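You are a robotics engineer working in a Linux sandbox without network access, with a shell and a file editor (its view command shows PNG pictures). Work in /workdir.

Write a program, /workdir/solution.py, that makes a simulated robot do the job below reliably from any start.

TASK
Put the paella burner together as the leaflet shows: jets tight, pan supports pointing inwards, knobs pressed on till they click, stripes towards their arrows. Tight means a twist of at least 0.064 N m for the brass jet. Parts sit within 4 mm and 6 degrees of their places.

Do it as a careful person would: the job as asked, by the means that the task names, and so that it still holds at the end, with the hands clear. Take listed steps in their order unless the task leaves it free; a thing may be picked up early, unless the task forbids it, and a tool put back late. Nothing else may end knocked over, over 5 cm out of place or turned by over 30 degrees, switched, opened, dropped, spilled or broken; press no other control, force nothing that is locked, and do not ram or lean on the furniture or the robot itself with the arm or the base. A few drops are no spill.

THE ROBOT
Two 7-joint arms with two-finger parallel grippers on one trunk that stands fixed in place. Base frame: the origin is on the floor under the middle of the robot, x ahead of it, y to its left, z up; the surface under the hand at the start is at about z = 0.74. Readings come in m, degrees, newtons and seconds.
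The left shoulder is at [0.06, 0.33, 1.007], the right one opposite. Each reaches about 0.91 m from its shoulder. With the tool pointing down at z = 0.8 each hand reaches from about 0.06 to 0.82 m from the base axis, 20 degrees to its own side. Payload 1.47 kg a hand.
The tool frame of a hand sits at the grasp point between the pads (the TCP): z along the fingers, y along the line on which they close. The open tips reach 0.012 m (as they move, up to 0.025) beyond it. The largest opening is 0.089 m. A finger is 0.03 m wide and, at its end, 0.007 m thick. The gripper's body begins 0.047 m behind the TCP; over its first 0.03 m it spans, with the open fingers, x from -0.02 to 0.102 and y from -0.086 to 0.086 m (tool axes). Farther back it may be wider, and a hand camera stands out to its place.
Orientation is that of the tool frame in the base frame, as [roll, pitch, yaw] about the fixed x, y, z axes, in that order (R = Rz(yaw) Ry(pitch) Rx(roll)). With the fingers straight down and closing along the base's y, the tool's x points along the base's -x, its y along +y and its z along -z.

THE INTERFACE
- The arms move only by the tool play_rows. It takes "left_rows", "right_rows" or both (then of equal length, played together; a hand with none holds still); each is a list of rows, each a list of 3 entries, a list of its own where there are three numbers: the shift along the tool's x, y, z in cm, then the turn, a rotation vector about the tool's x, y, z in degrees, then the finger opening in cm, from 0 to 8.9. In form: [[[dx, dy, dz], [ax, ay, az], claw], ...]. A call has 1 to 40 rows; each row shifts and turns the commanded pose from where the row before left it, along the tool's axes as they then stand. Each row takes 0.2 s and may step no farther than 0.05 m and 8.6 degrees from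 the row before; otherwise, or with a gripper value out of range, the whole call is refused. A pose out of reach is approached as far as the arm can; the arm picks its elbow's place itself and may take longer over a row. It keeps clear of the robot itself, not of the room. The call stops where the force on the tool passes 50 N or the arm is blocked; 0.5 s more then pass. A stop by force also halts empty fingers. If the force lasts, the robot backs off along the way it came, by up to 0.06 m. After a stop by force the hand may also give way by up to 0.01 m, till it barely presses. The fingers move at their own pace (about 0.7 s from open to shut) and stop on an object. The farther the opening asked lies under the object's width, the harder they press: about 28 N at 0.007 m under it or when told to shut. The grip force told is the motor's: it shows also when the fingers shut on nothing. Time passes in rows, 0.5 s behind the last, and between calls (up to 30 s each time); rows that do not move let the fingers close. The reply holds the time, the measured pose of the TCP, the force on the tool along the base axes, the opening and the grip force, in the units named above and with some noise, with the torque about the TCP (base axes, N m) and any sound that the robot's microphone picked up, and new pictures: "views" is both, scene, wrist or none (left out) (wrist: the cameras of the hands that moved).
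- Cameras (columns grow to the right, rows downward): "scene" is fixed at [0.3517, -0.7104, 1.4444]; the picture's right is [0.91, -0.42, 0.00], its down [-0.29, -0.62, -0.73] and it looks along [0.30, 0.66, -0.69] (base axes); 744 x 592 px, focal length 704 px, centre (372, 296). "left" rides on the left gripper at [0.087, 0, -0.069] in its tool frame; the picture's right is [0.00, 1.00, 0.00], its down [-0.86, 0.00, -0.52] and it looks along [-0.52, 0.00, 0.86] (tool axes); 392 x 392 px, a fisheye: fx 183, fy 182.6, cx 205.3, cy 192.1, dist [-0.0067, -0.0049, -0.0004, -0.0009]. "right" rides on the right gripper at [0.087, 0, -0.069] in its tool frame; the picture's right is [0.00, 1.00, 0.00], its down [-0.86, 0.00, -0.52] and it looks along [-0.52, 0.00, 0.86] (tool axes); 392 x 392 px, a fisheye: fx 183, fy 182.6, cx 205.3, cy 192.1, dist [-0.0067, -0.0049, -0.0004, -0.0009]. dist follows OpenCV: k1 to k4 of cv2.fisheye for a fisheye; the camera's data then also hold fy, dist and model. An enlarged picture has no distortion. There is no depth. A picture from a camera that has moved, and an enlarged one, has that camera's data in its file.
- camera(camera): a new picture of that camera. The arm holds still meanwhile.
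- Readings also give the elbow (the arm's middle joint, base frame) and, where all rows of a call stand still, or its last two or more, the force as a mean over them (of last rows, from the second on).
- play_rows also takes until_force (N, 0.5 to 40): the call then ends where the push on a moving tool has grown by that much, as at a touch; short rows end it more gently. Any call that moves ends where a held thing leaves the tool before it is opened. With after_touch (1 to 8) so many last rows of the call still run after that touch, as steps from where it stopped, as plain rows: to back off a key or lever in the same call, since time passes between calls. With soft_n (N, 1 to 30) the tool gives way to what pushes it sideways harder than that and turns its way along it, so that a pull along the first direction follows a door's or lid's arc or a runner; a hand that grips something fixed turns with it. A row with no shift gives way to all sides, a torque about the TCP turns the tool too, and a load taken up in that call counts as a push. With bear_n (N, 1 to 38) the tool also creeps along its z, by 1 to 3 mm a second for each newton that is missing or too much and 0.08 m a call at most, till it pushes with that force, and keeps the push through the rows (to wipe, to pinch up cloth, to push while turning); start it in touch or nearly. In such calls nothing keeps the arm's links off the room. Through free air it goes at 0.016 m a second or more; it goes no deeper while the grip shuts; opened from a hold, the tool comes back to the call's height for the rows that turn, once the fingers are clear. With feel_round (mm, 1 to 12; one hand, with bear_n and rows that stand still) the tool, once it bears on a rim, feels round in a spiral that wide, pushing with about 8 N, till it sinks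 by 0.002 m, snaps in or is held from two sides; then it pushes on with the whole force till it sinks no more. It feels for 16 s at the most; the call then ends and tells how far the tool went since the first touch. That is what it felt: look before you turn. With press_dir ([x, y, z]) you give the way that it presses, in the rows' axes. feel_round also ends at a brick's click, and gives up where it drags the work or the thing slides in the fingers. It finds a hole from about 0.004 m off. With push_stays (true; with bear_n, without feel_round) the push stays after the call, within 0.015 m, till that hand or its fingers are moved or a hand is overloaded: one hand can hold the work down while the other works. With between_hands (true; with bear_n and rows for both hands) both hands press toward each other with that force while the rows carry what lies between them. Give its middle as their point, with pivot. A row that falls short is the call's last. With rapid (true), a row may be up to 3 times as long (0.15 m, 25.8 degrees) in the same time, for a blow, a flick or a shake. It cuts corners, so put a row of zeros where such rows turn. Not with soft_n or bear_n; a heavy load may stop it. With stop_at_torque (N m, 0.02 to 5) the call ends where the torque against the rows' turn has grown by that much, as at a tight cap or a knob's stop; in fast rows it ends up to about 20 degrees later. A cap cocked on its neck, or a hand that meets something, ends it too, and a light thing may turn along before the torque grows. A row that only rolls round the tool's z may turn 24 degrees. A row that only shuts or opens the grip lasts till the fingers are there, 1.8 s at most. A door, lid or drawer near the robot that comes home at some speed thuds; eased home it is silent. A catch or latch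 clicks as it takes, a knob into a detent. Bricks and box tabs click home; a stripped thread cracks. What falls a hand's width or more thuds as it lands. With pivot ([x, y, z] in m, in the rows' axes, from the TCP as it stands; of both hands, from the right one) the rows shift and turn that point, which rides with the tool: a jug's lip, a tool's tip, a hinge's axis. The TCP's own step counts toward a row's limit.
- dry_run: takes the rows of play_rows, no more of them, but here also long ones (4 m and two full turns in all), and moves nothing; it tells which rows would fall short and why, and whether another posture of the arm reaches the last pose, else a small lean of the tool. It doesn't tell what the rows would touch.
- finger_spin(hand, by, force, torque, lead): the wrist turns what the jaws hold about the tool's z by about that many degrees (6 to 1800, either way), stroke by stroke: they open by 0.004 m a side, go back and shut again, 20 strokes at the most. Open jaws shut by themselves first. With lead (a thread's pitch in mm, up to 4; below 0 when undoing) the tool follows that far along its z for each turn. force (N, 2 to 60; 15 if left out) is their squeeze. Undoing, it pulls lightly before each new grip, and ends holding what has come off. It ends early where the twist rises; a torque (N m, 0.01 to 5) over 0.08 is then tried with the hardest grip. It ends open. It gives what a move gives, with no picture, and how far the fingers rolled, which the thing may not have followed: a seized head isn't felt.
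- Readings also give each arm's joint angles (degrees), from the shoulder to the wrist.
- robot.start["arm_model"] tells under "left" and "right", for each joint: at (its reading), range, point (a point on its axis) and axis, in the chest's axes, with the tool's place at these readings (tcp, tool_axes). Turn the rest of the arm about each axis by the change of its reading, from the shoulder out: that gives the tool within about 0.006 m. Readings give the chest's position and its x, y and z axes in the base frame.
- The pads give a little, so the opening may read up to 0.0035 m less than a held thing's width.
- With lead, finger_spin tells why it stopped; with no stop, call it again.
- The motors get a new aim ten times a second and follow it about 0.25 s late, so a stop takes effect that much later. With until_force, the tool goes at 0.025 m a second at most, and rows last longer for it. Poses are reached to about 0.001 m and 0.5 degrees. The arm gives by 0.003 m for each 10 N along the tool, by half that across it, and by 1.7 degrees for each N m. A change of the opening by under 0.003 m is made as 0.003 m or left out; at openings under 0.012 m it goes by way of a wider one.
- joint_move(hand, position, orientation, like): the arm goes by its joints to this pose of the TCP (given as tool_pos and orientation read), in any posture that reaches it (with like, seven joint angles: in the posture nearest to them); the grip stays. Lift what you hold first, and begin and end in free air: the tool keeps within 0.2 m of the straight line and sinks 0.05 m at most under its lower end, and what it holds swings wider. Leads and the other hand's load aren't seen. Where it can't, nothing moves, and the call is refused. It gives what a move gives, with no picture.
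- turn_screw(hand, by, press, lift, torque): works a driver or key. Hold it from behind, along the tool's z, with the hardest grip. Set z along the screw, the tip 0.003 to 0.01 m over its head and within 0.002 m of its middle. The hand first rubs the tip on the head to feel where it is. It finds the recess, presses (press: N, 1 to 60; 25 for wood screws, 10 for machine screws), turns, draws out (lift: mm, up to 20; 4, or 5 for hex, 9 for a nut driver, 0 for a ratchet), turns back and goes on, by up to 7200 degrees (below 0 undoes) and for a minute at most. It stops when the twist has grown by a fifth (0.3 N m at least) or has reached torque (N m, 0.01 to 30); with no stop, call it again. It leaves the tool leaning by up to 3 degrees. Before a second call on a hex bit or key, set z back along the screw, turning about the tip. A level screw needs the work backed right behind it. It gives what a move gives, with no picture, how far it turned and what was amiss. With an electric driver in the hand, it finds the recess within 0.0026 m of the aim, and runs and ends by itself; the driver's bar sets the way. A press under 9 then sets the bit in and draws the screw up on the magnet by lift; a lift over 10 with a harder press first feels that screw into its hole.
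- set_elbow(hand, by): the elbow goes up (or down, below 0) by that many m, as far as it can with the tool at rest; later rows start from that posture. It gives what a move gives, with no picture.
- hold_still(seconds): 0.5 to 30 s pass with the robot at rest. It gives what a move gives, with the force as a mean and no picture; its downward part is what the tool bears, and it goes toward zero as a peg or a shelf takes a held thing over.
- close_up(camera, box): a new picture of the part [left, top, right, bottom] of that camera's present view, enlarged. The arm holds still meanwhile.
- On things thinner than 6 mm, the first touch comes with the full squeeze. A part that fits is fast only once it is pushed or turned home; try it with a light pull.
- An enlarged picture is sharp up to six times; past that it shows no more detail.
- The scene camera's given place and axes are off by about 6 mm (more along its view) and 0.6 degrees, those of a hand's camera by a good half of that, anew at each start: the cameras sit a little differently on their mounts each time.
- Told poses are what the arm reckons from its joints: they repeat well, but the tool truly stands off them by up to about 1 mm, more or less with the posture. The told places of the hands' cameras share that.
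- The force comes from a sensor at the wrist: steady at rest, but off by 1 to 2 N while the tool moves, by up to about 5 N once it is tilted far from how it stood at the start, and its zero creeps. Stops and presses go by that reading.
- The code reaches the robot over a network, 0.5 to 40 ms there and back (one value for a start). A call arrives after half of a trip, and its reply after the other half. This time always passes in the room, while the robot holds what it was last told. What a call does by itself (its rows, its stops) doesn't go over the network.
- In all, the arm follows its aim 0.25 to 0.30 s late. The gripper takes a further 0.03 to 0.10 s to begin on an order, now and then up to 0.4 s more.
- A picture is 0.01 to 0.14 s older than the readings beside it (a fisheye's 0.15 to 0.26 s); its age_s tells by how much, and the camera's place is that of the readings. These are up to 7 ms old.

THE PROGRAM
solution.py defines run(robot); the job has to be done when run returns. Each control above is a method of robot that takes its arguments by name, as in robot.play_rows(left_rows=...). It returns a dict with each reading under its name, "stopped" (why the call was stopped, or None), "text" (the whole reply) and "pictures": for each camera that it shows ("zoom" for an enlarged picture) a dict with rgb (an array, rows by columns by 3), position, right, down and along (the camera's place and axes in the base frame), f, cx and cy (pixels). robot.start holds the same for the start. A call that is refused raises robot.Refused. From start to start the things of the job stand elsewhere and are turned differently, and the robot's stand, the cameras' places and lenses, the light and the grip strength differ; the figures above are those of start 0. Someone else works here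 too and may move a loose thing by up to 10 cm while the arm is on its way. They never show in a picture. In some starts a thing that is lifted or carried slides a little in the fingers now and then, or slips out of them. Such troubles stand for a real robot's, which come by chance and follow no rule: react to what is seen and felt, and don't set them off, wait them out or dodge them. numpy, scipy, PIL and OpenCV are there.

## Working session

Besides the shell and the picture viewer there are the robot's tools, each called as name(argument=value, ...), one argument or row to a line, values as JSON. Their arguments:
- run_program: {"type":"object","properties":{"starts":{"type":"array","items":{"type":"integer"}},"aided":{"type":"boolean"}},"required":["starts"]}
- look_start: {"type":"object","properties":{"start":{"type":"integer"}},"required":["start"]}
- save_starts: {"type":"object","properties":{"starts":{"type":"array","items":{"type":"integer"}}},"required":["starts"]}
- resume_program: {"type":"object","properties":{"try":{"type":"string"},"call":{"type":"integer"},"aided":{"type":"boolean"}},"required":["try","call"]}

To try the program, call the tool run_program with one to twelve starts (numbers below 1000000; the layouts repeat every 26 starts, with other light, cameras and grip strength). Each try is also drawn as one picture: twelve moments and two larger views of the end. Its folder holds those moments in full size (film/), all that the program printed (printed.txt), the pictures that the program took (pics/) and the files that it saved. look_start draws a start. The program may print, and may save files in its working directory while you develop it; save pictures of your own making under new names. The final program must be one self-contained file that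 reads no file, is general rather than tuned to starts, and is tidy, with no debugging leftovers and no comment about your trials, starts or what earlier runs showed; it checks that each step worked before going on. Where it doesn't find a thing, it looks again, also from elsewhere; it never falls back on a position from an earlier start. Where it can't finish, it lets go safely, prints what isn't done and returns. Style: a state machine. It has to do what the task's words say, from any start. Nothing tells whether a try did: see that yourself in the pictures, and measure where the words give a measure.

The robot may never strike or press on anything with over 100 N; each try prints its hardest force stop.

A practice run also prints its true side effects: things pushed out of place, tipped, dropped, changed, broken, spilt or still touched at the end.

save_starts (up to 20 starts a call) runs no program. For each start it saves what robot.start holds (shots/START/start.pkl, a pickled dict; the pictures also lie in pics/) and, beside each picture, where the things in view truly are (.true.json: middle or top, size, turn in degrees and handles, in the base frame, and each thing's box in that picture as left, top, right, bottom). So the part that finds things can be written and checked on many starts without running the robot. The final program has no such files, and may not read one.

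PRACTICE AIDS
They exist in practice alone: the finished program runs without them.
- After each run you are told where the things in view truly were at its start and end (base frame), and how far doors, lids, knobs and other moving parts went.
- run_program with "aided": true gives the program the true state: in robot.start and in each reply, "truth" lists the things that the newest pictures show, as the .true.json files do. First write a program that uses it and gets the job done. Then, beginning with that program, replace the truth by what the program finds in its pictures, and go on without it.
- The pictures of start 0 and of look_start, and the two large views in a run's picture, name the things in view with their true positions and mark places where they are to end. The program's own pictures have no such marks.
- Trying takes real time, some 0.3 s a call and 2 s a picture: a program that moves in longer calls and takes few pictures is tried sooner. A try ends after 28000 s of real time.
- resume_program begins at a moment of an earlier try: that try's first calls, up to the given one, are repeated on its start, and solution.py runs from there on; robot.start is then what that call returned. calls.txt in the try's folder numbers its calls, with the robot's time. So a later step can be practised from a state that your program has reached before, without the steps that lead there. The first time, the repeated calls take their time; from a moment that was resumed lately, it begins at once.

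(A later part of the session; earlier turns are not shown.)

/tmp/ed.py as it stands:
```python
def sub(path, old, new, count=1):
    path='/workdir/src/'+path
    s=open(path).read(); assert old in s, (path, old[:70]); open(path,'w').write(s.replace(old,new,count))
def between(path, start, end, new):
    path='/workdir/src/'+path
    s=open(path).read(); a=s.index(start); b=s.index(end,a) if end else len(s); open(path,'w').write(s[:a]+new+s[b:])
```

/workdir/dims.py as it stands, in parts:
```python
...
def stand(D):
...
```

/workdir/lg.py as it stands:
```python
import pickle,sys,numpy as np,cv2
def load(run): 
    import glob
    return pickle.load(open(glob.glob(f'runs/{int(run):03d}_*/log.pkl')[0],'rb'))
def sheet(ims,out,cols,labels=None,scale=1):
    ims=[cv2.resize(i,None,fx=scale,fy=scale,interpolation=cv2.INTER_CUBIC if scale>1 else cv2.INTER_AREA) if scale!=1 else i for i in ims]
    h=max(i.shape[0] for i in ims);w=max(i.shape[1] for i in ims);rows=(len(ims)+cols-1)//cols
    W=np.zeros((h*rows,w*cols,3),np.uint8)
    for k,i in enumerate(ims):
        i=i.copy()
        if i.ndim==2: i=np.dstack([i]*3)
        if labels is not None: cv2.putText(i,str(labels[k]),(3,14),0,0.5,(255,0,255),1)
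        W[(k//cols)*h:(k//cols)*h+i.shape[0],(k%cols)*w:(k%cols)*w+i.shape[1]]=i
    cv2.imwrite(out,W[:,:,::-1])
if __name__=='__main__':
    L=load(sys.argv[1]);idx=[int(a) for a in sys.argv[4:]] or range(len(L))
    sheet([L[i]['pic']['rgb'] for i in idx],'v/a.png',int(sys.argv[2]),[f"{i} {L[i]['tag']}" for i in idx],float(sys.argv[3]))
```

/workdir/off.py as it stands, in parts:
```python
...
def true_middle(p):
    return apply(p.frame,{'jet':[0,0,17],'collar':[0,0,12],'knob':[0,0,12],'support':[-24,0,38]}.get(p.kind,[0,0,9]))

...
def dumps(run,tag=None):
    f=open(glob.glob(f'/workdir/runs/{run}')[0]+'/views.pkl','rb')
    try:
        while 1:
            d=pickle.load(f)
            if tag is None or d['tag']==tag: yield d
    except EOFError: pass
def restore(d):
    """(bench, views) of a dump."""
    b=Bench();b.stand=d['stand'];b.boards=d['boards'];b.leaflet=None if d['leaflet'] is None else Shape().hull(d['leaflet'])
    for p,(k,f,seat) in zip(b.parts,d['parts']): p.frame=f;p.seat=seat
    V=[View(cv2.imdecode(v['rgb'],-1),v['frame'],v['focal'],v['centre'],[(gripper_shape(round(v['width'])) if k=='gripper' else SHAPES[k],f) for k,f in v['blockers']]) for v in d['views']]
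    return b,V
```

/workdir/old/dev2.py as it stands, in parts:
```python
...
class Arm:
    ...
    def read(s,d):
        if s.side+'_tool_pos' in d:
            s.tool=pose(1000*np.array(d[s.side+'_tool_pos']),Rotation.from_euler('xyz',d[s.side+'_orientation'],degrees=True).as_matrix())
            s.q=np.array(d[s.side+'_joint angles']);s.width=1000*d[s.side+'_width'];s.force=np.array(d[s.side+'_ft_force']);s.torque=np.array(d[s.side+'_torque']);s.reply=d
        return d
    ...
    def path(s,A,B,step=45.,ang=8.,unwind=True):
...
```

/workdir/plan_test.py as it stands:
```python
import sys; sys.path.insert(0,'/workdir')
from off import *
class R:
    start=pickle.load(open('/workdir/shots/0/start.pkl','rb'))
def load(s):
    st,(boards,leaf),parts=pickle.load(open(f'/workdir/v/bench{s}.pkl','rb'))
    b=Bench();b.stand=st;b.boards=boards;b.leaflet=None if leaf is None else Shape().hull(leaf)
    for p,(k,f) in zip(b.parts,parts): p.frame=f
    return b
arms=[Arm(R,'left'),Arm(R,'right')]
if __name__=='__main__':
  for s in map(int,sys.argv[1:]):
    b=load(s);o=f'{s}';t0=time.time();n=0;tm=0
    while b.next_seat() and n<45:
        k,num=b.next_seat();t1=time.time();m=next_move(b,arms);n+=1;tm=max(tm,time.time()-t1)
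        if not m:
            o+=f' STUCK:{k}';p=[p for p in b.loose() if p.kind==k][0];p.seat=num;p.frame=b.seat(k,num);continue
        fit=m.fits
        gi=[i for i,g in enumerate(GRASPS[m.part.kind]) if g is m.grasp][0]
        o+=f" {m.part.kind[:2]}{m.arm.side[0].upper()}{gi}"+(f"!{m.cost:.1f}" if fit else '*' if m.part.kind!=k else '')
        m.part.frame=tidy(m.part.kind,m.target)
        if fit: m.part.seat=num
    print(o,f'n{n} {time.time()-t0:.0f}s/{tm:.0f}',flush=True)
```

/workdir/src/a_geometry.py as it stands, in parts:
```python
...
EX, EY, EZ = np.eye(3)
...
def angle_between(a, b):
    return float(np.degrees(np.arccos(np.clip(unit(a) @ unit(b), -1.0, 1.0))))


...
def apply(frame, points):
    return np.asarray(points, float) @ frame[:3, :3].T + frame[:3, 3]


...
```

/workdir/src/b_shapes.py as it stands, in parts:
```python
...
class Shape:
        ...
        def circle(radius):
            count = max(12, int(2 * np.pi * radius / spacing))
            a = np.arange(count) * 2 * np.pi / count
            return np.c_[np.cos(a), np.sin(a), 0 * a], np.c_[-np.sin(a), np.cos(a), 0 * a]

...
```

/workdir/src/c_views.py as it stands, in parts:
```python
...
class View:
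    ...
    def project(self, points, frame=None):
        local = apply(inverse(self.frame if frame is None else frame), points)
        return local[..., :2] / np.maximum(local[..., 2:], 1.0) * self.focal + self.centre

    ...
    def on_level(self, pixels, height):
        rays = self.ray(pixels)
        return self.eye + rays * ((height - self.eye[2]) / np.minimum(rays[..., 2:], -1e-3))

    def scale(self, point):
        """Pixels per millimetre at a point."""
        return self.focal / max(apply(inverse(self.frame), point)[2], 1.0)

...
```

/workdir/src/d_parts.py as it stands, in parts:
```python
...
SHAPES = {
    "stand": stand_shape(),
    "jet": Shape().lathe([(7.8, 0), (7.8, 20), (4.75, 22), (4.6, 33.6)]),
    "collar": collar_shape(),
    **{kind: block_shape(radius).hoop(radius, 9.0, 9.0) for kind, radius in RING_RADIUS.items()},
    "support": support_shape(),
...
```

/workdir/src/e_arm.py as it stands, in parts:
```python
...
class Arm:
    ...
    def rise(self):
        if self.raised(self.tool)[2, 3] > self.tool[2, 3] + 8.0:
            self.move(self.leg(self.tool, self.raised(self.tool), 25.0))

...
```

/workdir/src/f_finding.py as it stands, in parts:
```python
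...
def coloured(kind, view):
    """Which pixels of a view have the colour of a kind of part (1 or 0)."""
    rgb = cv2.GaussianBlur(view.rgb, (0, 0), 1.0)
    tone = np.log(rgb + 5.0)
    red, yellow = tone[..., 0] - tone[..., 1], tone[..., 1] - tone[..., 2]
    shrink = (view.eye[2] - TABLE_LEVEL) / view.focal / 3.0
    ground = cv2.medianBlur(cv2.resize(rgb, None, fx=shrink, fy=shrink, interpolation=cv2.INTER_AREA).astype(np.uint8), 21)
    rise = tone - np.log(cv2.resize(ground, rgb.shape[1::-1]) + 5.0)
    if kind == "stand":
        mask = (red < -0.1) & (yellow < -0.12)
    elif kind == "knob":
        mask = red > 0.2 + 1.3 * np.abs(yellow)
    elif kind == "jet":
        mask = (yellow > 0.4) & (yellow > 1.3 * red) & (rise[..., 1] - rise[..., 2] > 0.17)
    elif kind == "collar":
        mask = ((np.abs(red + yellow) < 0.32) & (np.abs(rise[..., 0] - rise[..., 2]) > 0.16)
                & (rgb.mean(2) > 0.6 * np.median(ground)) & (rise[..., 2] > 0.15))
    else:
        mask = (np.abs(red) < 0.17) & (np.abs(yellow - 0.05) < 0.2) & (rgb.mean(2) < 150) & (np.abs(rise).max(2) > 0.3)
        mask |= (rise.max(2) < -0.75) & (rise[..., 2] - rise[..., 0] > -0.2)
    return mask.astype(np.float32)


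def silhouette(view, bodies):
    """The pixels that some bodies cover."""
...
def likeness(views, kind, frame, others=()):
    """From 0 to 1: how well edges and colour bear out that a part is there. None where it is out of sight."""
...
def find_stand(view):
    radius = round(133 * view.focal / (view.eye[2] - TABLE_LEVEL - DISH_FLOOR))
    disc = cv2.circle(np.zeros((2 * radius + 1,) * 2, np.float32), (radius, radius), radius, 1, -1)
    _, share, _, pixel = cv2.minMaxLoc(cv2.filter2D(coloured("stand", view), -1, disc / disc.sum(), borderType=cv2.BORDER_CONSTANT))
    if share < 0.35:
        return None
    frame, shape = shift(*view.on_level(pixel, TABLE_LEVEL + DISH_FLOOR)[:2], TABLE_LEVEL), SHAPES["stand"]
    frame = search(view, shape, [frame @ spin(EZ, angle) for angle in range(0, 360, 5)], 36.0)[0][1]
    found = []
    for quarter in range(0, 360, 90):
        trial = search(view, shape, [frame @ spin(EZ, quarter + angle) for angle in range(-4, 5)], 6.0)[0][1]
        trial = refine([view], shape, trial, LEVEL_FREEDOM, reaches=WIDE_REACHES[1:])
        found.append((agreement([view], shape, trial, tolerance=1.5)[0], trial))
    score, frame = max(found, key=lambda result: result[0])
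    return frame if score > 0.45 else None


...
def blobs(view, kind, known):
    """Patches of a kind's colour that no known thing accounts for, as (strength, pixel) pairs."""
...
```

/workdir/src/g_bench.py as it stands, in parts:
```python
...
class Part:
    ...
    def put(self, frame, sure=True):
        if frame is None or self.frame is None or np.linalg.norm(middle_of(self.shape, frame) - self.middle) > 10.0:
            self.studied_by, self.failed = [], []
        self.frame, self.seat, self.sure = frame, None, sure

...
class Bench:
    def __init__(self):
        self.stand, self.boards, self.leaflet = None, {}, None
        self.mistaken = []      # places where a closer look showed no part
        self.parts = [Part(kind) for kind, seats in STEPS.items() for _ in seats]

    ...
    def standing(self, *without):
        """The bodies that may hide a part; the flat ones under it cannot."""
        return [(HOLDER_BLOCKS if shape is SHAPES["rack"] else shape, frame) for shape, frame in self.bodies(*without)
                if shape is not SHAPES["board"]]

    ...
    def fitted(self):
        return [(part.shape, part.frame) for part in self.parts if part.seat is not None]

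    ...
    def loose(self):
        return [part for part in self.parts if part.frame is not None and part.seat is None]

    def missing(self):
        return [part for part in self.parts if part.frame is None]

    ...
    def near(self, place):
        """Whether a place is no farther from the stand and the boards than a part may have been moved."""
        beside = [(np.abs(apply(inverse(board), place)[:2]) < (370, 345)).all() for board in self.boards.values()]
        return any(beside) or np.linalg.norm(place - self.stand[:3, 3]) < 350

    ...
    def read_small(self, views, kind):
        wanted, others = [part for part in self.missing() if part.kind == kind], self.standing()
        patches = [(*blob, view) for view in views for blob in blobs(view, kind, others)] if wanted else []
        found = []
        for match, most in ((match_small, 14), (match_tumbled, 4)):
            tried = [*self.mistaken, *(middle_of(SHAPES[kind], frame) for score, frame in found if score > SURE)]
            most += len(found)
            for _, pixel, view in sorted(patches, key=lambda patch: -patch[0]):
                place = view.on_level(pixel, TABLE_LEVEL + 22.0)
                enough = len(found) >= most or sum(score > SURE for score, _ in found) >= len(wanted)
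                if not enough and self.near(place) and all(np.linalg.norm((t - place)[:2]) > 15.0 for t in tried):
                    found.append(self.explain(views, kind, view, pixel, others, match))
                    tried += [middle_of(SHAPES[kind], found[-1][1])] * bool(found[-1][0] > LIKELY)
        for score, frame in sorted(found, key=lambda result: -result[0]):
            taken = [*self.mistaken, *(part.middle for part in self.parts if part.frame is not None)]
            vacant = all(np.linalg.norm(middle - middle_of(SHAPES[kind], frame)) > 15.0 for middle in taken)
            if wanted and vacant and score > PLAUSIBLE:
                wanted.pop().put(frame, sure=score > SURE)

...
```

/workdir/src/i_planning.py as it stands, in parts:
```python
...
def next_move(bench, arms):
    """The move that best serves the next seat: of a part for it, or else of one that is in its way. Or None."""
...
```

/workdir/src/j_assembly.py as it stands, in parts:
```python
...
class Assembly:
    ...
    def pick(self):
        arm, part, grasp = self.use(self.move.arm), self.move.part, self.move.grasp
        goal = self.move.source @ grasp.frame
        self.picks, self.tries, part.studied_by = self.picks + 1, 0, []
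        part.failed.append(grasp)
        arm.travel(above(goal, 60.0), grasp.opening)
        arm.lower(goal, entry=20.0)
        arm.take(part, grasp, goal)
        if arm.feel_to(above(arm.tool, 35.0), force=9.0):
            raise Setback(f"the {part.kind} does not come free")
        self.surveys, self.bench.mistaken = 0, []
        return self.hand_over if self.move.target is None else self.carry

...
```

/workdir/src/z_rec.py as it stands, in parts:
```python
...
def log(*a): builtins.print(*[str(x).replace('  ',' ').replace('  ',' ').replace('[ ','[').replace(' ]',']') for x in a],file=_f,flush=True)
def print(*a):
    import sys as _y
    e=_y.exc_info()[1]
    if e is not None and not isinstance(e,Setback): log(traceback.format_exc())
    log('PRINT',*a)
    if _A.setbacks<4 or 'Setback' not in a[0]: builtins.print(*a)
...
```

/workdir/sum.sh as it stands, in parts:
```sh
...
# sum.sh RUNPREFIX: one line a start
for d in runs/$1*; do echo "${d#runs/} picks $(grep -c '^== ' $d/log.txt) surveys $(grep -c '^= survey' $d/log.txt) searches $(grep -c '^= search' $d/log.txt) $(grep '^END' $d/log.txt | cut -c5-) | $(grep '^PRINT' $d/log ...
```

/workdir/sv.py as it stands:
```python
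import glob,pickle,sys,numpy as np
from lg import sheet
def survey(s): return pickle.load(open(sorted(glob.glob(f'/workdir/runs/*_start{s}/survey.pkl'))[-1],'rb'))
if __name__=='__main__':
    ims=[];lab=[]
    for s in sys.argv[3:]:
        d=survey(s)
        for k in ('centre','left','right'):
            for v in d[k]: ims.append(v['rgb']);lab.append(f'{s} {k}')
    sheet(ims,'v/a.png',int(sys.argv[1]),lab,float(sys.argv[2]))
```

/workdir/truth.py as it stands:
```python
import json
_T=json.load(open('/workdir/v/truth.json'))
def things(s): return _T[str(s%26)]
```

run_program(
  starts=[0,17,22,24,2,4,5],
  aided=true,
)

```text
start 0: the program ran to its end; ended at 1057 s after 483 calls; force stops 0; side effects: pb collar0 on the floor; picture: runs/026_start0/film.png
truly, at the start (base frame, m): burner stand middle [0.657, -0.033, 0.768], turned -91.0 degrees; air collar middle [0.52, 0.439, 0.751], turned 171.0 degrees; large burner ring middle [0.672, 0.406, 0.759], turned -178.0 degrees; air collar middle [0.559, 0.34, 0.762], turned -164.0 degrees; small burner ring middle [0.709, 0.212, 0.759], turned -144.0 degrees; pan support middle [0.712, -0.279, 0.788], turned -92.0 degrees; pan support middle [0.642, -0.277, 0.788], turned -92.0 degrees; pan support middle [0.708, -0.399, 0.788], turned -92.0 degrees; pan support middle [0.638, -0.397, 0.788], turned -92.0 degrees; brass jet middle [0.586, -0.365, 0.758], turned -113.0 degrees; gas knob middle [0.468, -0.287, 0.762], turned -95.0 degrees; brass jet middle [0.549, -0.274, 0.758], turned 152.0 degrees; gas knob middle [0.538, -0.386, 0.762], turned -66.0 degrees; ring board middle [0.64, 0.279, 0.745], turned -89.0 degrees; support board middle [0.595, -0.33, 0.76], turned -92.0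 degrees
truly, at the end (base frame, m): burner stand middle [0.657, -0.033, 0.768], turned -91.0 degrees; air collar middle [0.266, 0.016, 0.011], turned 2.0 degrees; large burner ring middle [0.672, 0.406, 0.759], turned -178.0 degrees; air collar middle [0.635, -0.033, 0.772], turned 135.0 degrees; small burner ring middle [0.709, 0.212, 0.759], turned -144.0 degrees; pan support middle [0.708, -0.289, 0.787], turned -93.0 degrees; pan support middle [0.639, -0.285, 0.787], turned -93.0 degrees; pan support middle [0.702, -0.409, 0.787], turned -93.0 degrees; pan support middle [0.632, -0.405, 0.787], turned -93.0 degrees; brass jet middle [0.588, -0.032, 0.777], turned 56.0 degrees; gas knob middle [0.464, -0.291, 0.762], turned -96.0 degrees; brass jet middle [0.635, -0.033, 0.777], turned 57.0 degrees; gas knob middle [0.532, -0.391, 0.762], turned -67.0 degrees; support board middle [0.59, -0.337, 0.76], turned -93.0 degrees; ring board middle [0.64, 0.279, 0.745], turned -89.0 degrees
Setback: the part slipped out of the left hand.
Setback: the fingers did not close on the collar.
Not fitted: 1 x collar, 1 x small ring, 1 x large ring, 4 x support, 2 x knob.

start 17: the program ran to its end; ended at 2599 s after 1215 calls; force stops 0; side effects: none; picture: runs/026_start17/film.png
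truly, at the start (base frame, m): burner stand middle [0.693, 0.084, 0.768], turned -87.0 degrees; air collar middle [0.505, 0.408, 0.751], turned -93.0 degrees; large burner ring middle [0.732, 0.432, 0.759], turned -83.0 degrees; air collar middle [0.604, 0.379, 0.762], turned -120.0 degrees; small burner ring middle [0.732, 0.432, 0.759], turned -83.0 degrees; pan support middle [0.798, -0.231, 0.788], turned -100.0 degrees; pan support middle [0.729, -0.218, 0.788], turned -100.0 degrees; pan support middle [0.777, -0.349, 0.788], turned -100.0 degrees; pan support middle [0.708, -0.336, 0.788], turned -100.0 degrees; brass jet middle [0.637, -0.281, 0.758], turned 48.0 degrees; gas knob middle [0.536, -0.171, 0.762], turned -170.0 degrees; brass jet middle [0.825, -0.27, 0.758], turned -178.0 degrees; gas knob middle [0.548, -0.253, 0.762], turned -87.0 degrees
truly, at the end (base frame, m): burner stand middle [0.693, 0.084, 0.768], turned -87.0 degrees; air collar middle [0.624, 0.082, 0.772], turned 70.0 degrees; large burner ring middle [0.716, 0.084, 0.793], turned -88.0 degrees; air collar middle [0.671, 0.084, 0.772], turned 10.0 degrees; small burner ring middle [0.716, 0.085, 0.793], turned -88.0 degrees; pan support middle [0.678, 0.031, 0.769], turned -57.0 degrees; pan support middle [0.648, 0.147, 0.797], turned 138.0 degrees; pan support middle [0.777, 0.153, 0.797], turned 48.0 degrees; pan support middle [0.784, 0.024, 0.797], turned -42.0 degrees; brass jet middle [0.671, 0.083, 0.777], turned -122.0 degrees; gas knob middle [0.536, -0.171, 0.762], turned -170.0 degrees; gas knob middle [0.548, -0.253, 0.762], turned -87.0 degrees; ring board middle [0.69, 0.427, 0.745], turned -83.0 degrees; support board middle [0.675, -0.264, 0.76], turned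 -100.0 degrees
Setback: the part slipped out of the left hand.
Setback: the part slipped out of the right hand.
Setback: the jet does not go down to its place.
Setback: the jet does not go down to its place.
Not fitted: 1 x support, 2 x knob.

start 22: the program ran to its end; ended at 1204 s after 553 calls; force stops 0; side effects: none; picture: runs/026_start22/film.png
truly, at the start (base frame, m): burner stand middle [0.637, -0.025, 0.768], turned -93.0 degrees; air collar middle [0.46, 0.324, 0.762], turned 135.0 degrees; large burner ring middle [0.631, 0.31, 0.759], turned 44.0 degrees; air collar middle [0.456, 0.421, 0.762], turned -115.0 degrees; small burner ring middle [0.65, 0.291, 0.759], turned -91.0 degrees; pan support middle [0.74, -0.268, 0.788], turned -90.0 degrees; pan support middle [0.67, -0.268, 0.788], turned -90.0 degrees; pan support middle [0.74, -0.388, 0.788], turned -90.0 degrees; pan support middle [0.67, -0.388, 0.788], turned -90.0 degrees; brass jet middle [0.635, -0.28, 0.758], turned 99.0 degrees; gas knob middle [0.588, -0.329, 0.762], turned -144.0 degrees; brass jet middle [0.713, -0.381, 0.758], turned 10.0 degrees; gas knob middle [0.484, -0.365, 0.762], turned 35.0 degrees; support board middle [0.625, -0.323, 0.76], turned -90.0 degrees; ring board middle [0.608, 0.292, 0.745], turned -91.0 degrees
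truly, at the end (base frame, m): burner stand middle [0.637, -0.025, 0.768], turned -93.0 degrees; air collar middle [0.615, -0.023, 0.772], turned 10.0 degrees; large burner ring middle [0.631, 0.31, 0.759], turned 44.0 degrees; air collar middle [0.606, 0.002, 0.772], turned -90.0 degrees; small burner ring middle [0.65, 0.291, 0.759], turned -91.0 degrees; pan support middle [0.74, -0.268, 0.788], turned -90.0 degrees; pan support middle [0.67, -0.268, 0.788], turned -90.0 degrees; pan support middle [0.74, -0.388, 0.788], turned -90.0 degrees; pan support middle [0.67, -0.388, 0.788], turned -90.0 degrees; brass jet middle [0.615, -0.023, 0.777], turned -169.0 degrees; gas knob middle [0.588, -0.329, 0.762], turned -144.0 degrees; brass jet middle [0.568, -0.02, 0.777], turned -2.0 degrees; gas knob middle [0.484, -0.365, 0.762], turned 35.0 degrees; ring board middle [0.608, 0.292, 0.745], turned -91.0 degrees; support board middle [0.625, -0.323, 0.76], turned -90.0 degrees
Setback: the part slipped out of the left hand.
Setback: the part slipped out of the left hand.
Not fitted: 1 x collar, 1 x small ring, 1 x large ring, 4 x support, 2 x knob.

start 24: the program ran to its end; ended at 926 s after 486 calls; force stops 0; side effects: none; picture: runs/026_start24/film.png
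truly, at the start (base frame, m): burner stand middle [0.607, 0.077, 0.768], turned -94.0 degrees; air collar middle [0.485, 0.383, 0.762], turned -10.0 degrees; large burner ring middle [0.639, 0.43, 0.759], turned -83.0 degrees; air collar middle [0.414, 0.397, 0.751], turned 98.0 degrees; small burner ring middle [0.639, 0.43, 0.759], turned -83.0 degrees; pan support middle [0.703, -0.169, 0.788], turned -91.0 degrees; pan support middle [0.633, -0.168, 0.788], turned -91.0 degrees; pan support middle [0.702, -0.289, 0.788], turned -91.0 degrees; pan support middle [0.632, -0.288, 0.788], turned -91.0 degrees; brass jet middle [0.604, -0.19, 0.758], turned -35.0 degrees; gas knob middle [0.431, -0.218, 0.762], turned -62.0 degrees; brass jet middle [0.564, -0.194, 0.758], turned -7.0 degrees; gas knob middle [0.584, -0.272, 0.762], turned -168.0 degrees; support board middle [0.588, -0.222, 0.76], turned -91.0 degrees
truly, at the end (base frame, m): burner stand middle [0.607, 0.077, 0.768], turned -94.0 degrees; air collar middle [0.485, 0.383, 0.762], turned -10.0 degrees; large burner ring middle [0.639, 0.43, 0.759], turned -83.0 degrees; air collar middle [0.414, 0.397, 0.751], turned 98.0 degrees; small burner ring middle [0.639, 0.43, 0.759], turned -83.0 degrees; pan support middle [0.703, -0.169, 0.788], turned -91.0 degrees; pan support middle [0.633, -0.168, 0.788], turned -91.0 degrees; pan support middle [0.702, -0.289, 0.788], turned -91.0 degrees; pan support middle [0.632, -0.288, 0.788], turned -91.0 degrees; brass jet middle [0.585, 0.079, 0.777], turned -58.0 degrees; gas knob middle [0.431, -0.218, 0.762], turned -62.0 degrees; brass jet middle [0.583, 0.162, 0.768], turned 26.0 degrees; gas knob middle [0.584, -0.272, 0.762], turned -168.0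 degrees; ring board middle [0.597, 0.425, 0.745], turned -83.0 degrees; support board middle [0.588, -0.222, 0.76], turned -91.0 degrees
Setback: the part slipped out of the left hand.
Setback: the part slipped out of the left hand.
Not fitted: 1 x jet, 2 x collar, 1 x small ring, 1 x large ring, 4 x support, 2 x knob.

start 2: the program ran to its end; ended at 1936 s after 970 calls; force stops 0; side effects: none; picture: runs/026_start2/film.png
truly, at the start (base frame, m): burner stand middle [0.688, 0.117, 0.768], turned -92.0 degrees; air collar middle [0.574, 0.541, 0.762], turned 37.0 degrees; large burner ring middle [0.741, 0.424, 0.759], turned -96.0 degrees; air collar middle [0.599, 0.397, 0.762], turned 128.0 degrees; small burner ring middle [0.742, 0.424, 0.759], turned -96.0 degrees; pan support middle [0.79, -0.118, 0.788], turned -90.0 degrees; pan support middle [0.72, -0.118, 0.788], turned -90.0 degrees; pan support middle [0.79, -0.238, 0.788], turned -90.0 degrees; pan support middle [0.72, -0.238, 0.788], turned -90.0 degrees; brass jet middle [0.668, -0.183, 0.758], turned -127.0 degrees; gas knob middle [0.534, -0.159, 0.762], turned 12.0 degrees; brass jet middle [0.637, -0.099, 0.758], turned -64.0 degrees; gas knob middle [0.606, -0.181, 0.762], turned 169.0 degrees
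truly, at the end (base frame, m): burner stand middle [0.688, 0.117, 0.768], turned -92.0 degrees; air collar middle [0.667, 0.118, 0.772], turned -9.0 degrees; large burner ring middle [0.712, 0.116, 0.793], turned -93.0 degrees; air collar middle [0.619, 0.12, 0.772], turned -174.0 degrees; small burner ring middle [0.713, 0.117, 0.793], turned -91.0 degrees; pan support middle [0.774, 0.049, 0.797], turned -47.0 degrees; pan support middle [0.778, 0.18, 0.797], turned 43.0 degrees; pan support middle [0.649, 0.184, 0.797], turned 133.0 degrees; pan support middle [0.639, 0.061, 0.78], turned 36.0 degrees; brass jet middle [0.666, 0.118, 0.777], turned 170.0 degrees; gas knob middle [0.534, -0.159, 0.762], turned 12.0 degrees; brass jet middle [0.619, 0.119, 0.777], turned 2.0 degrees; gas knob middle [0.606, -0.181, 0.762], turned 169.0 degrees; ring board middle [0.699, 0.428, 0.745], turned -96.0 degrees; support board middle [0.675, -0.173, 0.76], turned -90.0 degrees
Setback: the part slipped out of the left hand.
Setback: the fingers did not close on the collar.
Setback: the part slipped out of the left hand.
Setback: the part slipped out of the left hand.
Not fitted: 1 x support, 2 x knob.

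start 4: the program ran to its end; ended at 1589 s after 812 calls; force stops 0; side effects: none; picture: runs/026_start4/film.png
truly, at the start (base frame, m): burner stand middle [0.649, -0.018, 0.768], turned -93.0 degrees; air collar middle [0.517, 0.314, 0.762], turned -129.0 degrees; large burner ring middle [0.676, 0.327, 0.759], turned -103.0 degrees; air collar middle [0.462, 0.341, 0.762], turned 13.0 degrees; small burner ring middle [0.69, 0.32, 0.759], turned -98.0 degrees; pan support middle [0.74, -0.288, 0.788], turned -97.0 degrees; pan support middle [0.67, -0.28, 0.788], turned -97.0 degrees; pan support middle [0.726, -0.407, 0.788], turned -97.0 degrees; pan support middle [0.656, -0.399, 0.788], turned -97.0 degrees; brass jet middle [0.588, -0.255, 0.767], turned -97.0 degrees; gas knob middle [0.532, -0.307, 0.762], turned -67.0 degrees; brass jet middle [0.625, -0.329, 0.758], turned 14.0 degrees; gas knob middle [0.606, -0.385, 0.762], turned -21.0 degrees; ring board middle [0.619, 0.307, 0.745], turned -91.0 degrees; support board middle [0.619, -0.329, 0.76], turned -97.0 degrees
truly, at the end (base frame, m): burner stand middle [0.649, -0.018, 0.768], turned -93.0 degrees; air collar middle [0.628, -0.017, 0.772], turned -161.0 degrees; large burner ring middle [0.673, -0.018, 0.793], turned -93.0 degrees; air collar middle [0.58, -0.015, 0.772], turned -103.0 degrees; small burner ring middle [0.673, -0.02, 0.793], turned -92.0 degrees; pan support middle [0.702, -0.137, 0.783], turned 178.0 degrees; pan support middle [0.611, 0.05, 0.797], turned 134.0 degrees; pan support middle [0.734, -0.087, 0.797], turned -48.0 degrees; pan support middle [0.74, 0.043, 0.797], turned 42.0 degrees; brass jet middle [0.627, -0.017, 0.777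], turned 48.0 degrees; gas knob middle [0.532, -0.308, 0.762], turned -67.0 degrees; brass jet middle [0.58, -0.014, 0.777], turned -10.0 degrees; gas knob middle [0.606, -0.385, 0.762], turned -22.0 degrees; support board middle [0.619, -0.329, 0.76], turned -97.0 degrees; ring board middle [0.619, 0.307, 0.745], turned -91.0 degrees
Setback: the part slipped out of the right hand.
Setback: the part slipped out of the left hand.
Setback: the part slipped out of the right hand.
Setback: the part slipped out of the right hand.
Not fitted: 1 x support, 2 x knob.

start 5: the program ran to its end; ended at 1692 s after 882 calls; force stops 0; side effects: none; picture: runs/026_start5/film.png
truly, at the start (base frame, m): burner stand middle [0.581, 0.03, 0.768], turned -90.0 degrees; air collar middle [0.409, 0.405, 0.762], turned 144.0 degrees; large burner ring middle [0.613, 0.367, 0.759], turned -87.0 degrees; air collar middle [0.464, 0.438, 0.762], turned -96.0 degrees; small burner ring middle [0.613, 0.367, 0.759], turned -87.0 degrees; pan support middle [0.715, -0.223, 0.788], turned -93.0 degrees; pan support middle [0.645, -0.219, 0.788], turned -93.0 degrees; pan support middle [0.708, -0.342, 0.788], turned -93.0 degrees; pan support middle [0.638, -0.339, 0.788], turned -93.0 degrees; brass jet middle [0.643, -0.279, 0.758], turned 1.0 degrees; gas knob middle [0.527, -0.275, 0.762], turned -118.0 degrees; brass jet middle [0.476, -0.265, 0.758], turned 64.0 degrees; gas knob middle [0.435, -0.317, 0.762], turned 40.0 degrees; support board middle [0.597, -0.271, 0.76], turned -93.0 degrees; ring board middle [0.571, 0.364, 0.745], turned -87.0 degrees
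truly, at the end (base frame, m): burner stand middle [0.581, 0.03, 0.768], turned -90.0 degrees; air collar middle [0.512, 0.029, 0.772], turned 109.0 degrees; large burner ring middle [0.603, 0.029, 0.793], turned -90.0 degrees; air collar middle [0.559, 0.03, 0.772], turned -112.0 degrees; small burner ring middle [0.606, 0.03, 0.793], turned -91.0 degrees; pan support middle [0.669, -0.035, 0.797], turned -44.0 degrees; pan support middle [0.564, 0.006, 0.786], turned -107.0 degrees; pan support middle [0.669, 0.096, 0.797], turned 45.0 degrees; pan support middle [0.539, 0.095, 0.797], turned 135.0 degrees; brass jet middle [0.512, 0.03, 0.777], turned -50.0 degrees; gas knob middle [0.527, -0.275, 0.762], turned -118.0 degrees; brass jet middle [0.559, 0.03, 0.777], turned -38.0 degrees; gas knob middle [0.434, -0.317, 0.762], turned 40.0 degrees; ring board middle [0.571, 0.364, 0.745], turned -87.0 degrees; support board middle [0.596, -0.27, 0.76], turned -93.0 degrees
Setback: the part slipped out of the right hand.
Setback: the part slipped out of the left hand.
Setback: the part slipped out of the left hand.
Setback: the part slipped out of the right hand.
Not fitted: 1 x support, 2 x knob.
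```

```bash
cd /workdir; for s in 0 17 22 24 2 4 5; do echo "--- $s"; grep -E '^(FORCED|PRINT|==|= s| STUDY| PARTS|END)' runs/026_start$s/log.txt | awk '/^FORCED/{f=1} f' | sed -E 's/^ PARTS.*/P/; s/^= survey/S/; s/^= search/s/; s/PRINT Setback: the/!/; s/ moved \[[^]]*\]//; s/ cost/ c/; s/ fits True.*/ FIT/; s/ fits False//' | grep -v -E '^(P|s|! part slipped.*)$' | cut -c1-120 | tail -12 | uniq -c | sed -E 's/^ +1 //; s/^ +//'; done
```

```text
--- 0
S
STUDY collar [738.5 183.5 745.2] t15 h81 TRUTH d[-103.5 -216.5 26.8] t0 y135.0 like 0.0
S
STUDY collar [559.9 399. 752.] t90 h-179 TRUTH d[75.1 -432. 20.] t0 y135.0 like 0.0
S
STUDY collar [750.8 -212.5 752.] t90 h6 TRUTH d[-115.8 179.5 20.] t0 y135.0 like 0.41
== 985s PICK collar right g42 c 4.1 -> [507.8 166.6 762.] t90 h-119
! fingers did not close on the collar.
STUDY collar [745.2 -227.8 762.] t90 h-3 TRUTH d[-110.2 194.8 10.] t0 y135.0 like 0.21
S
PRINT Not fitted: 1 x collar, 1 x small ring, 1 x large ring, 4 x support, 2 x knob.
END 1057s sim, 1172s real, cpu 309, calls 483
--- 17
STUDY support [429.5 54.2 782.2] t158 h86 TRUTH d[218.5 92.8 14.8] t3 y138.0 like 0.27
2 S
STUDY support [913.3 434.8 772.8] t118 h-107 TRUTH d[-136.3 -281.8 24.2] t3 y48.0 like 0.12
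S
STUDY support [418.1 127.5 762.7] t96 h-107 TRUTH d[229.9 19.5 34.3] t3 y138.0 like 0.27
2 S
STUDY support [434.4 -52.7 778.6] t27 h0 TRUTH d[243.6 83.7 -9.6] t53 y-57.0 like 0.13
S
PRINT Not fitted: 1 x support, 2 x knob.
END 2599s sim, 2668s real, cpu 627, calls 1215
--- 22
STUDY collar [393.4 -81. 752.] t90 h-45 TRUTH d[212.6 83. 20.] t180 y-90.0 like 0.17
3 S
STUDY collar [363.8 -233.8 752.] t90 h-180 TRUTH d[251.2 210.8 20.] t0 y10.0 like 0.02
S
STUDY collar [772.9 -199.7 748.1] t89 h-0 TRUTH d[-157.9 176.7 23.9] t0 y10.0 like 0.0
S
STUDY collar [576.3 -652.9 779.4] t84 h-179 TRUTH d[38.7 629.9 -7.4] t0 y10.0 like 0.0
S
PRINT Not fitted: 1 x collar, 1 x small ring, 1 x large ring, 4 x support, 2 x knob.
END 1204s sim, 1306s real, cpu 331, calls 553
--- 24
STUDY jet [563.6 310.5 767.4] t0 h-38 TRUTH d[0.4 -0.5 -0.4] t0 y-51.0 like 0.91
== 526s PICK jet left g0 c 0.0 FIT
STUDY jet [361.6 352.2 751.4] t32 h26 TRUTH d[221.4 -190.2 16.6] t90 y26.0 like 0.0
3 S
STUDY jet [347.7 412. 747.8] t90 h180 TRUTH d[235.3 -250. 20.2] t90 y26.0 like 0.0
3 S
PRINT Not fitted: 1 x jet, 2 x collar, 1 x small ring, 1 x large ring, 4 x support, 2 x knob.
END 926s sim, 1071s real, cpu 314, calls 485
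--- 2
S
STUDY support [439.1 -149.2 776.7] t154 h-84 TRUTH d[199.9 210.2 3.3] t36 y36.0 like 0.23
2 S
STUDY support [387.3 158.2 739.2] t83 h0 TRUTH d[261.7 25.8 57.8] t3 y133.0 like 0.17
S
STUDY support [693.8 -17.1 786.6] t91 h43 TRUTH d[-54.8 78.1 -6.6] t36 y36.0 like 0.13
S
STUDY support [435.9 -24.5 791.5] t15 h-15 TRUTH d[203.1 85.5 -11.5] t36 y36.0 like 0.27
S
PRINT Not fitted: 1 x support, 2 x knob.
END 1936s sim, 1977s real, cpu 403, calls 970
--- 4
== 1220s PICK support right g302 c 6.3 -> [542.2 -209.8 754.7] t90 h-127
STUDY support [541.5 -208.9 756.1] t91 h-128 TRUTH d[0.5 -0.1 -1.1] t90 y-128.0 like 0.94
== 1272s PICK support left g33 c 1.0 FIT
4 S
STUDY support [1003. -393.9 781.9] t112 h-51 TRUTH d[-301. 256.9 1.1] t50 y178.0 like 0.1
2 S
PRINT Not fitted: 1 x support, 2 x knob.
END 1589s sim, 1688s real, cpu 348, calls 812
--- 5
STUDY support [629.4 -282.8 759.8] t52 h-82 TRUTH d[-0.4 -0.2 -0.8] t53 y-81.0 like 0.98
== 1363s PICK support right g10 c 0.6 FIT
3 S
STUDY support [343.3 96. 783.3] t158 h-45 TRUTH d[195.7 -1. 13.7] t3 y135.0 like 0.12
S
STUDY support [943.8 320.1 761.1] t92 h-174 TRUTH d[-274.8 -224.1 35.9] t3 y45.0 like 0.44
2 S
PRINT Not fitted: 1 x support, 2 x knob.
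END 1692s sim, 1729s real, cpu 311, calls 882
```

```bash
cd /workdir && python - <<'E'
import glob,re
for d in sorted(glob.glob('runs/02[1-6]_*')):
    try: L=open(d+'/log.txt').read().split('\n')
    except: continue
    picks=sum(l.startswith('== ') for l in L);seen=[]
    for i,l in enumerate(L):
        if 'slipped' in l and l.startswith('PRINT'):
            j=max(k for k in range(i) if L[k].startswith('== '))
            if any(x.startswith('FORCED') for x in L[j:i]): continue
            C=[re.match(r'\s+#(\d+) (\d+)s (\w) (\w+) ?(.*?) ?\[([^\]]*)\] q.* w([\d.]+)',x) for x in L[j:i]];C=[c for c in C if c]
            g=next((n for n,c in enumerate(C) if c[4]=='play1'),None)
            if g is None: continue
            print(d[5:],'pick',sum(x.startswith('== ') for x in L[:j+1]),'/',picks,' '.join(L[j].split()[3:6]),'|',' '.join(f"{c[4][4:]}{'u' if c[5] else ''}@{int(c[2])-int(C[g][2])}s" for c in C[g+1:]),'| from',C[-2][6],'to',C[-1][6], 'thud' if 'thud' in L[i-1] else '')
E
```

```text
022_start17 pick 6 / 10 jet left g4 | 10u@2s | from 682.9 -145.8 777.8 to 682.7 -145.5 812. 
022_start22 pick 11 / 15 support right g5 | 10u@3s 7@5s 26@7s | from 670.3 -404.6 930.2 to 684.4 -316.2 931.3 thud
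022_start5 pick 4 / 17 jet right g432 | 10u@2s | from 641.9 -288.4 778.6 to 642.7 -288.5 813.5 
024_start15 pick 13 / 19 support right g15 | 10u@3s 7@5s 12@7s | from 634.4 -346.2 933.3 to 697.2 -179. 932.9 thud
024_start18 pick 7 / 18 collar left g0 | 10u@3s 6@5s 12@7s | from 555.4 399. 885.8 to 595.7 226.9 887. thud
024_start24 pick 7 / 7 jet right g108 | 10u@1s | from 595.4 -178.8 783.9 to 596.6 -177.2 798.3 
025_start21 pick 14 / 24 small ring left | 10u@2s | from 694.4 397.3 781.4 to 693.9 397.5 810.8 
026_start17 pick 24 / 29 support left g21 | 10u@2s 6@4s | from 617.9 -20.3 872.8 to 617.5 -19.9 932.1 
026_start24 pick 5 / 7 jet left g4 | 10u@2s | from 483.3 -147.9 778.8 to 483.3 -147.7 808.4 
```

```bash
cd /workdir && cat > /tmp/d1.py <<'E'
exec(open('/workdir/off.py').read())
from PIL import Image
top=[];bot=[]
for s,k in ((22,'collar'),(24,'jet'),(17,'support'),(2,'support'),(4,'support'),(5,'support')):
    D=[d for d in dumps(f'026_start{s}','parts') if len(d['views'])==6][-4]
    b,V=restore(D);v=V[3];c=v.project(apply(b.stand,(-10,0,30))).round().astype(int);r=round(150*v.scale(b.stand[:3,3]+30*EZ))
    crop=lambda im:cv2.resize(cv2.getRectSubPix(im.astype(np.uint8),(2*r,2*r),(float(c[0]),float(c[1]))),(400,400),interpolation=cv2.INTER_AREA)
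    top.append(crop(v.rgb));bot.append(crop(np.dstack([coloured(k,v)*255]*3)))
Image.fromarray(np.vstack([np.hstack(top[:3]),np.hstack(top[3:])])).save('v/a.png')
Image.fromarray(np.hstack([cv2.resize(x,(200,200),interpolation=cv2.INTER_AREA) for x in bot])).save('v/b.png')
E
python /tmp/d1.py
```

```text
(no output)
```

View /workdir/v/a.png

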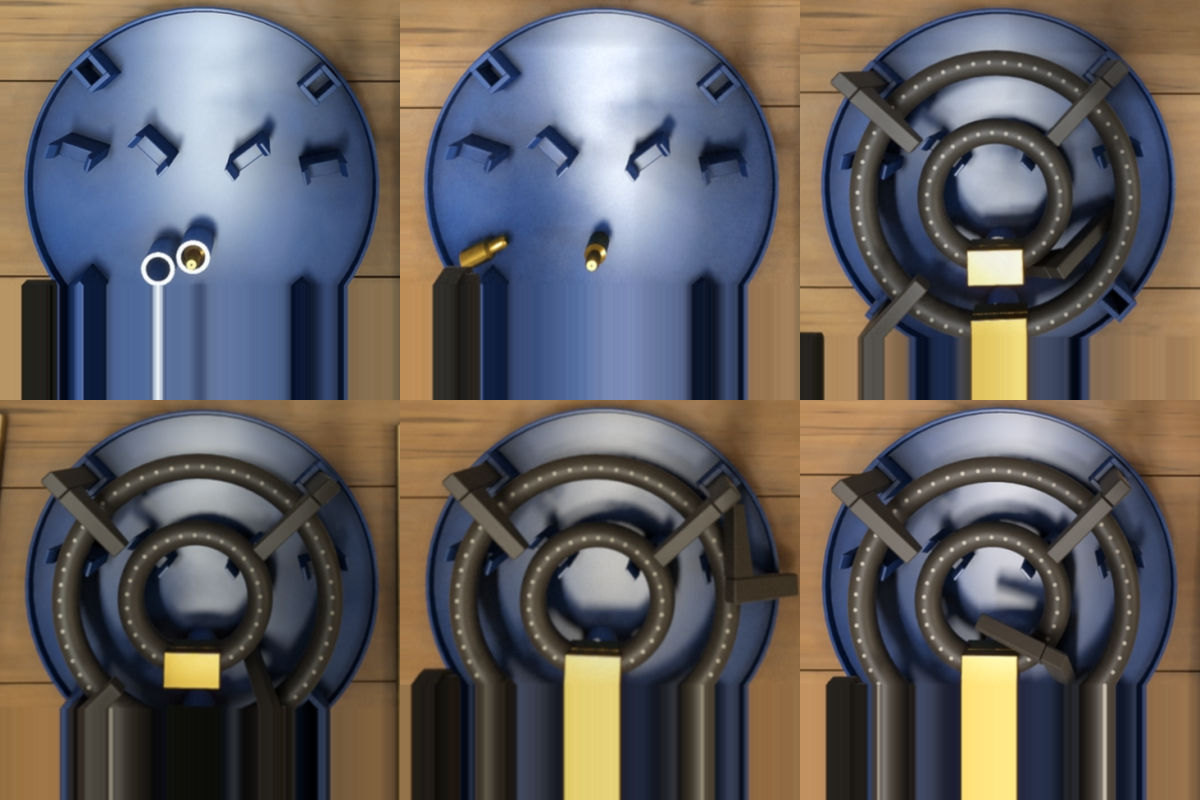

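View /workdir/v/b.png

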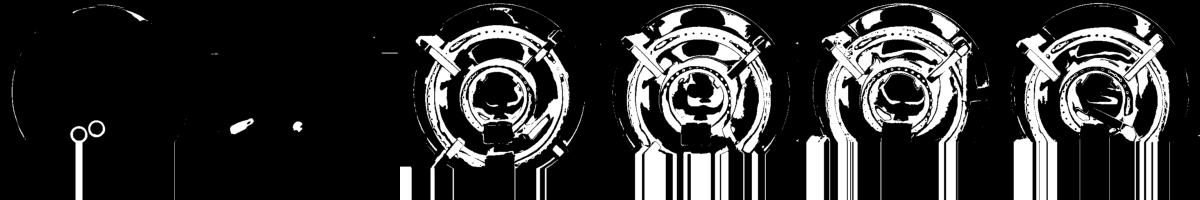

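```bash
cd /workdir && cat > /tmp/d2.py <<'E'
exec(open('/workdir/off.py').read())
np.set_printoptions(precision=2)
for run in sorted(glob.glob('runs/02[2456]_*')):
  try:
    D=[d for d in dumps(run[5:],'inspect') if d['parts'][d['part']][0]=='support']
    if not D: continue
    b,V=restore(D[0]);p=b.parts[D[0]['part']];I=[];O=[]
    for view in V:
        rgb = cv2.GaussianBlur(view.rgb, (0, 0), 1.0);tone = np.log(rgb + 5.0)
        F=np.dstack([tone[...,0]-tone[...,2],rgb.mean(2),coloured('support',view)])
        g=ndimage.binary_dilation(silhouette(view,view.blockers),iterations=6)
        s=silhouette(view,[(p.shape,p.frame)]);x=ndimage.binary_dilation(silhouette(view,b.fitted()),iterations=6)
        I.append(F[ndimage.binary_erosion(s,iterations=4)&~g]);O.append(F[ndimage.binary_erosion(silhouette(view,[(SHAPES['stand'],b.stand)]),iterations=6)&~x&~g])
    I=np.vstack(I);O=np.vstack(O);dark=O[O[:,1]<150]
    print(run[5:8],run[14:],'sup',np.percentile(I[:,0],[10,50]),'dish dark',np.percentile(dark[:,0],[50,90,98]),'mask',round(I[:,2].mean(),2),round(O[:,2].mean(),2))
  except (FileNotFoundError,pickle.UnpicklingError): pass
E
python /tmp/d2.py | sed 's/  */ /g'
```

```text
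022 22 sup [-0.02 0.07] dish dark [-0.58 -0.28 -0.21] mask 0.76 0.04
022 5 sup [0.09 0.16] dish dark [-0.48 -0.16 -0.09] mask 0.74 0.14
022 6 sup [0.1 0.18] dish dark [-0.54 -0.16 -0.09] mask 0.73 0.14
022 7 sup [0.09 0.21] dish dark [-0.48 -0.18 -0.07] mask 0.56 0.12
022 9 sup [-0.24 0.02] dish dark [-1.03 -0.82 -0.69] mask 0.86 0.02
024 11 sup [0.12 0.19] dish dark [-0.56 -0.28 -0.18] mask 0.77 0.09
024 12 sup [0.04 0.17] dish dark [-0.62 -0.3 -0.13] mask 0.72 0.06
024 13 sup [0.03 0.11] dish dark [-0.61 -0.29 -0.17] mask 0.59 0.07
024 15 sup [-0.06 0.03] dish dark [-0.6 -0.31 -0.26] mask 0.7 0.02
024 18 sup [0.09 0.16] dish dark [-0.52 -0.19 -0.07] mask 0.6 0.13
024 23 sup [0.17 0.29] dish dark [-0.46 -0.1 0.04] mask 0.56 0.23
024 8 sup [0.1 0.15] dish dark [-0.5 -0.15 -0.1 ] mask 0.71 0.22
025 10 sup [0.13 0.23] dish dark [-0.5 -0.16 -0.09] mask 0.56 0.16
025 14 sup [0.09 0.18] dish dark [-0.56 -0.25 -0.16] mask 0.64 0.1
025 19 sup [0.1 0.2] dish dark [-0.61 -0.34 -0.18] mask 0.63 0.06
025 20 sup [0.01 0.1 ] dish dark [-0.63 -0.3 -0.16] mask 0.63 0.09
025 21 sup [0.1 0.18] dish dark [-0.49 -0.17 -0.08] mask 0.65 0.18
025 24 sup [0.05 0.13] dish dark [-0.52 -0.16 -0.1 ] mask 0.6 0.09
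025 3 sup [-0.06 0.03] dish dark [-0.72 -0.38 -0.24] mask 0.79 0.06
026 17 sup [-0.09 0.11] dish dark [-0.61 -0.25 -0.16] mask 0.62 0.09
026 2 sup [0.14 0.22] dish dark [-0.46 -0.12 -0.04] mask 0.63 0.17
026 4 sup [0.19 0.28] dish dark [-0.36 -0.02 0.02] mask 0.47 0.17
026 5 sup [0.08 0.17] dish dark [-0.44 -0.15 -0.09] mask 0.74 0.16
```

```bash
cd /workdir && cat > /tmp/e2.py <<'E'
exec(open('/tmp/ed.py').read())
between('f_finding.py','''    else:
        mask = (np.abs(red) < 0.17)''','    return mask.astype','''    else:
        grey = (np.abs(red) < 0.17) & (np.abs(yellow - 0.05) < 0.2) & (np.abs(rise).max(2) > 0.3)
        dark = (rise.max(2) < -0.75) & (rise[..., 2] - rise[..., 0] > -0.2)
        by_the_dish = ndimage.uniform_filter(coloured("stand", view), round(20 / shrink)) > 0.1
        mask = np.where(by_the_dish, np.abs(red + yellow - 0.23) < 0.25, grey | dark) & (rgb.mean(2) < 150)
''')
sub('g_bench.py','''        patches = [(*blob, view) for view in views for blob in blobs(view, kind, others)] if wanted else []
''','''        covers = [body for body in others if body[0] is not SHAPES["stand"] or not self.handled]
        patches = [(*blob, view) for view in views for blob in blobs(view, kind, covers)] if wanted else []
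''')
sub('g_bench.py','''        self.mistaken = []      # places''','''        self.handled = False    # once parts have been handled, one may have fallen into the dish
        self.mistaken = []      # places''')
sub('j_assembly.py','''        self.surveys, self.bench.mistaken = 0, []
''','''        self.surveys, self.bench.mistaken, self.bench.handled = 0, [], True
''')
E
python /tmp/e2.py; sed -i "s/b=Bench();b.stand=d\['stand'\]/b=Bench();b.handled=True;b.stand=d['stand']/" off.py
cat > /tmp/d3.py <<'E'
import sys; sys.path.insert(0,'/workdir')
from plan_test import *
from PIL import Image
out=[]
CASES={22:('collar',(606,2,772)),24:('jet',(583,162,768)),17:('support',(678,31,769)),2:('support',(639,61,780)),4:('support',(702,-137,783)),5:('support',(564,6,786))}
for s in map(int,sys.argv[1:]):
    k,true=CASES[s];P=list(dumps(f'026_start{s}','parts'));j=[i for i,d in enumerate(P) if len(d['views'])==6][-5]
    for d in (P[j-1],P[j],P[j+1]):
        b,V=restore(d)
        for p in b.loose():
            if p.kind==k and p is [q for q in b.loose() if q.kind==k][-1] and not b.missing(): p.put(None)
        M=b.missing();t0=time.time();b.read_small(V,k);p=M[0]
        o=f"{s} {len(V)}v {time.time()-t0:.0f}s "
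        if p.frame is None: print(o,'none');continue
        e=true_middle(p)-true;o+=f"err {e} t{angle_between(p.frame[:3,2],EZ):.0f} like {likeness(V,k,p.frame,b.standing(p)):.2f}"
        if np.linalg.norm(e)<10 and d is P[j]:
            m=next_move(b,arms);o+=f" move {m and (round(m.cost,1),m.part.kind,m.fits)}"
        print(o,flush=True)
E
export OMP_NUM_THREADS=1; (python /tmp/d3.py 22 17 4 > /tmp/o1 & python /tmp/d3.py 24 2 5 > /tmp/o2; wait) 2>&1; cat /tmp/o1 /tmp/o2
```

```text
Still running in the background as job /tmp/bash_jobs.1000/2fefc9744cca (pid 27922).
```

```bash
cat /tmp/o1 /tmp/o2; ps aux --sort=-%cpu | head -4 | cut -c1-150; free -m | head -2
```

```text
22 2v 1s err [ 1.4 -0.6 -0. ] t0 like 0.85
22 6v 24s err [-80.8 -63.   17. ] t90 like 0.43
22 6v 1s err [-0.4  1.4  0. ] t0 like 1.00
17 6v 127s err [-4.3  6.7 -0.6] t36 like 0.80
17 6v 155s err [-0.5  0.8  1.3] t53 like 0.95 move None
17 6v 202s err [ 89.1 143.1 -19.5] t88 like 0.35
4 6v 207s err [-33.9 -28.4 -23.6] t92 like 0.51
24 2v 4s err [ -92.5 -320.   -10.2] t90 like 0.66
24 6v 2s err [-1.2  0.8 -0.2] t90 like 0.72 move (np.float64(3.5), 'jet', np.False_)
24 6v 16s err [-0.8  0.7 -0.2] t90 like 0.48
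2 2v 9s err [ 145.1 -262.2    1.7] t90 like 0.97
2 6v 200s err [-84.7 -15.8  28.7] t90 like 0.43
2 6v 158s err [-12.1  -5.4 -15.3] t81 like 0.43
5 6v 128s err [ 1.3 -1.6  1.6] t36 like 0.67
5 6v 169s err [ 5.3 -2.6  0.2] t20 like 0.41 move (np.float64(0.3), 'support', True)
5 6v 114s err [ 2.7 -1.3  0. ] t33 like 0.70
USER       PID %CPU %MEM    VSZ   RSS TTY      STAT START   TIME COMMAND
root         1  0.4  0.3  66312 14220 ?        S<Ll Dec30   2:47 /process_api --firecracker-init --addr 0.0.0.0:2024 --max-ws-buffer-size 32768 --bloc
               total        used        free      shared  buff/cache   available
Mem:            3984         680        3178          13         358        3303
```

```bash
cd /workdir && kill -- -$(cat /tmp/bash_jobs.1000/2fefc9744cca/pid); cat > /tmp/d4.py <<'E'
exec(open('/workdir/off.py').read())
from PIL import Image
out=[]
s=2;k='support'
D=[d for d in dumps(f'026_start{s}','parts') if len(d['views'])==6][-5]
b,V=restore(D);covers=b.standing()[1:]
for v in V[:4]:
    im=v.rgb.astype(np.uint8).copy();im[coloured(k,v)>0]=(im[coloured(k,v)>0]*.5+(0,110,0)).astype(np.uint8)
    for st,px in blobs(v,k,covers):
        if b.near(v.on_level(px,762)): cv2.circle(im,tuple(map(int,px)),8,(255,0,0),2);cv2.putText(im,f'{st*100:.0f}',tuple(map(int,px+8)),0,.7,(255,0,255),2)
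    out.append(cv2.resize(im,(400,400),interpolation=cv2.INTER_AREA))
Image.fromarray(np.hstack(out)).save('v/a.png')
E
python /tmp/d4.py
```

```text
(no output)
```

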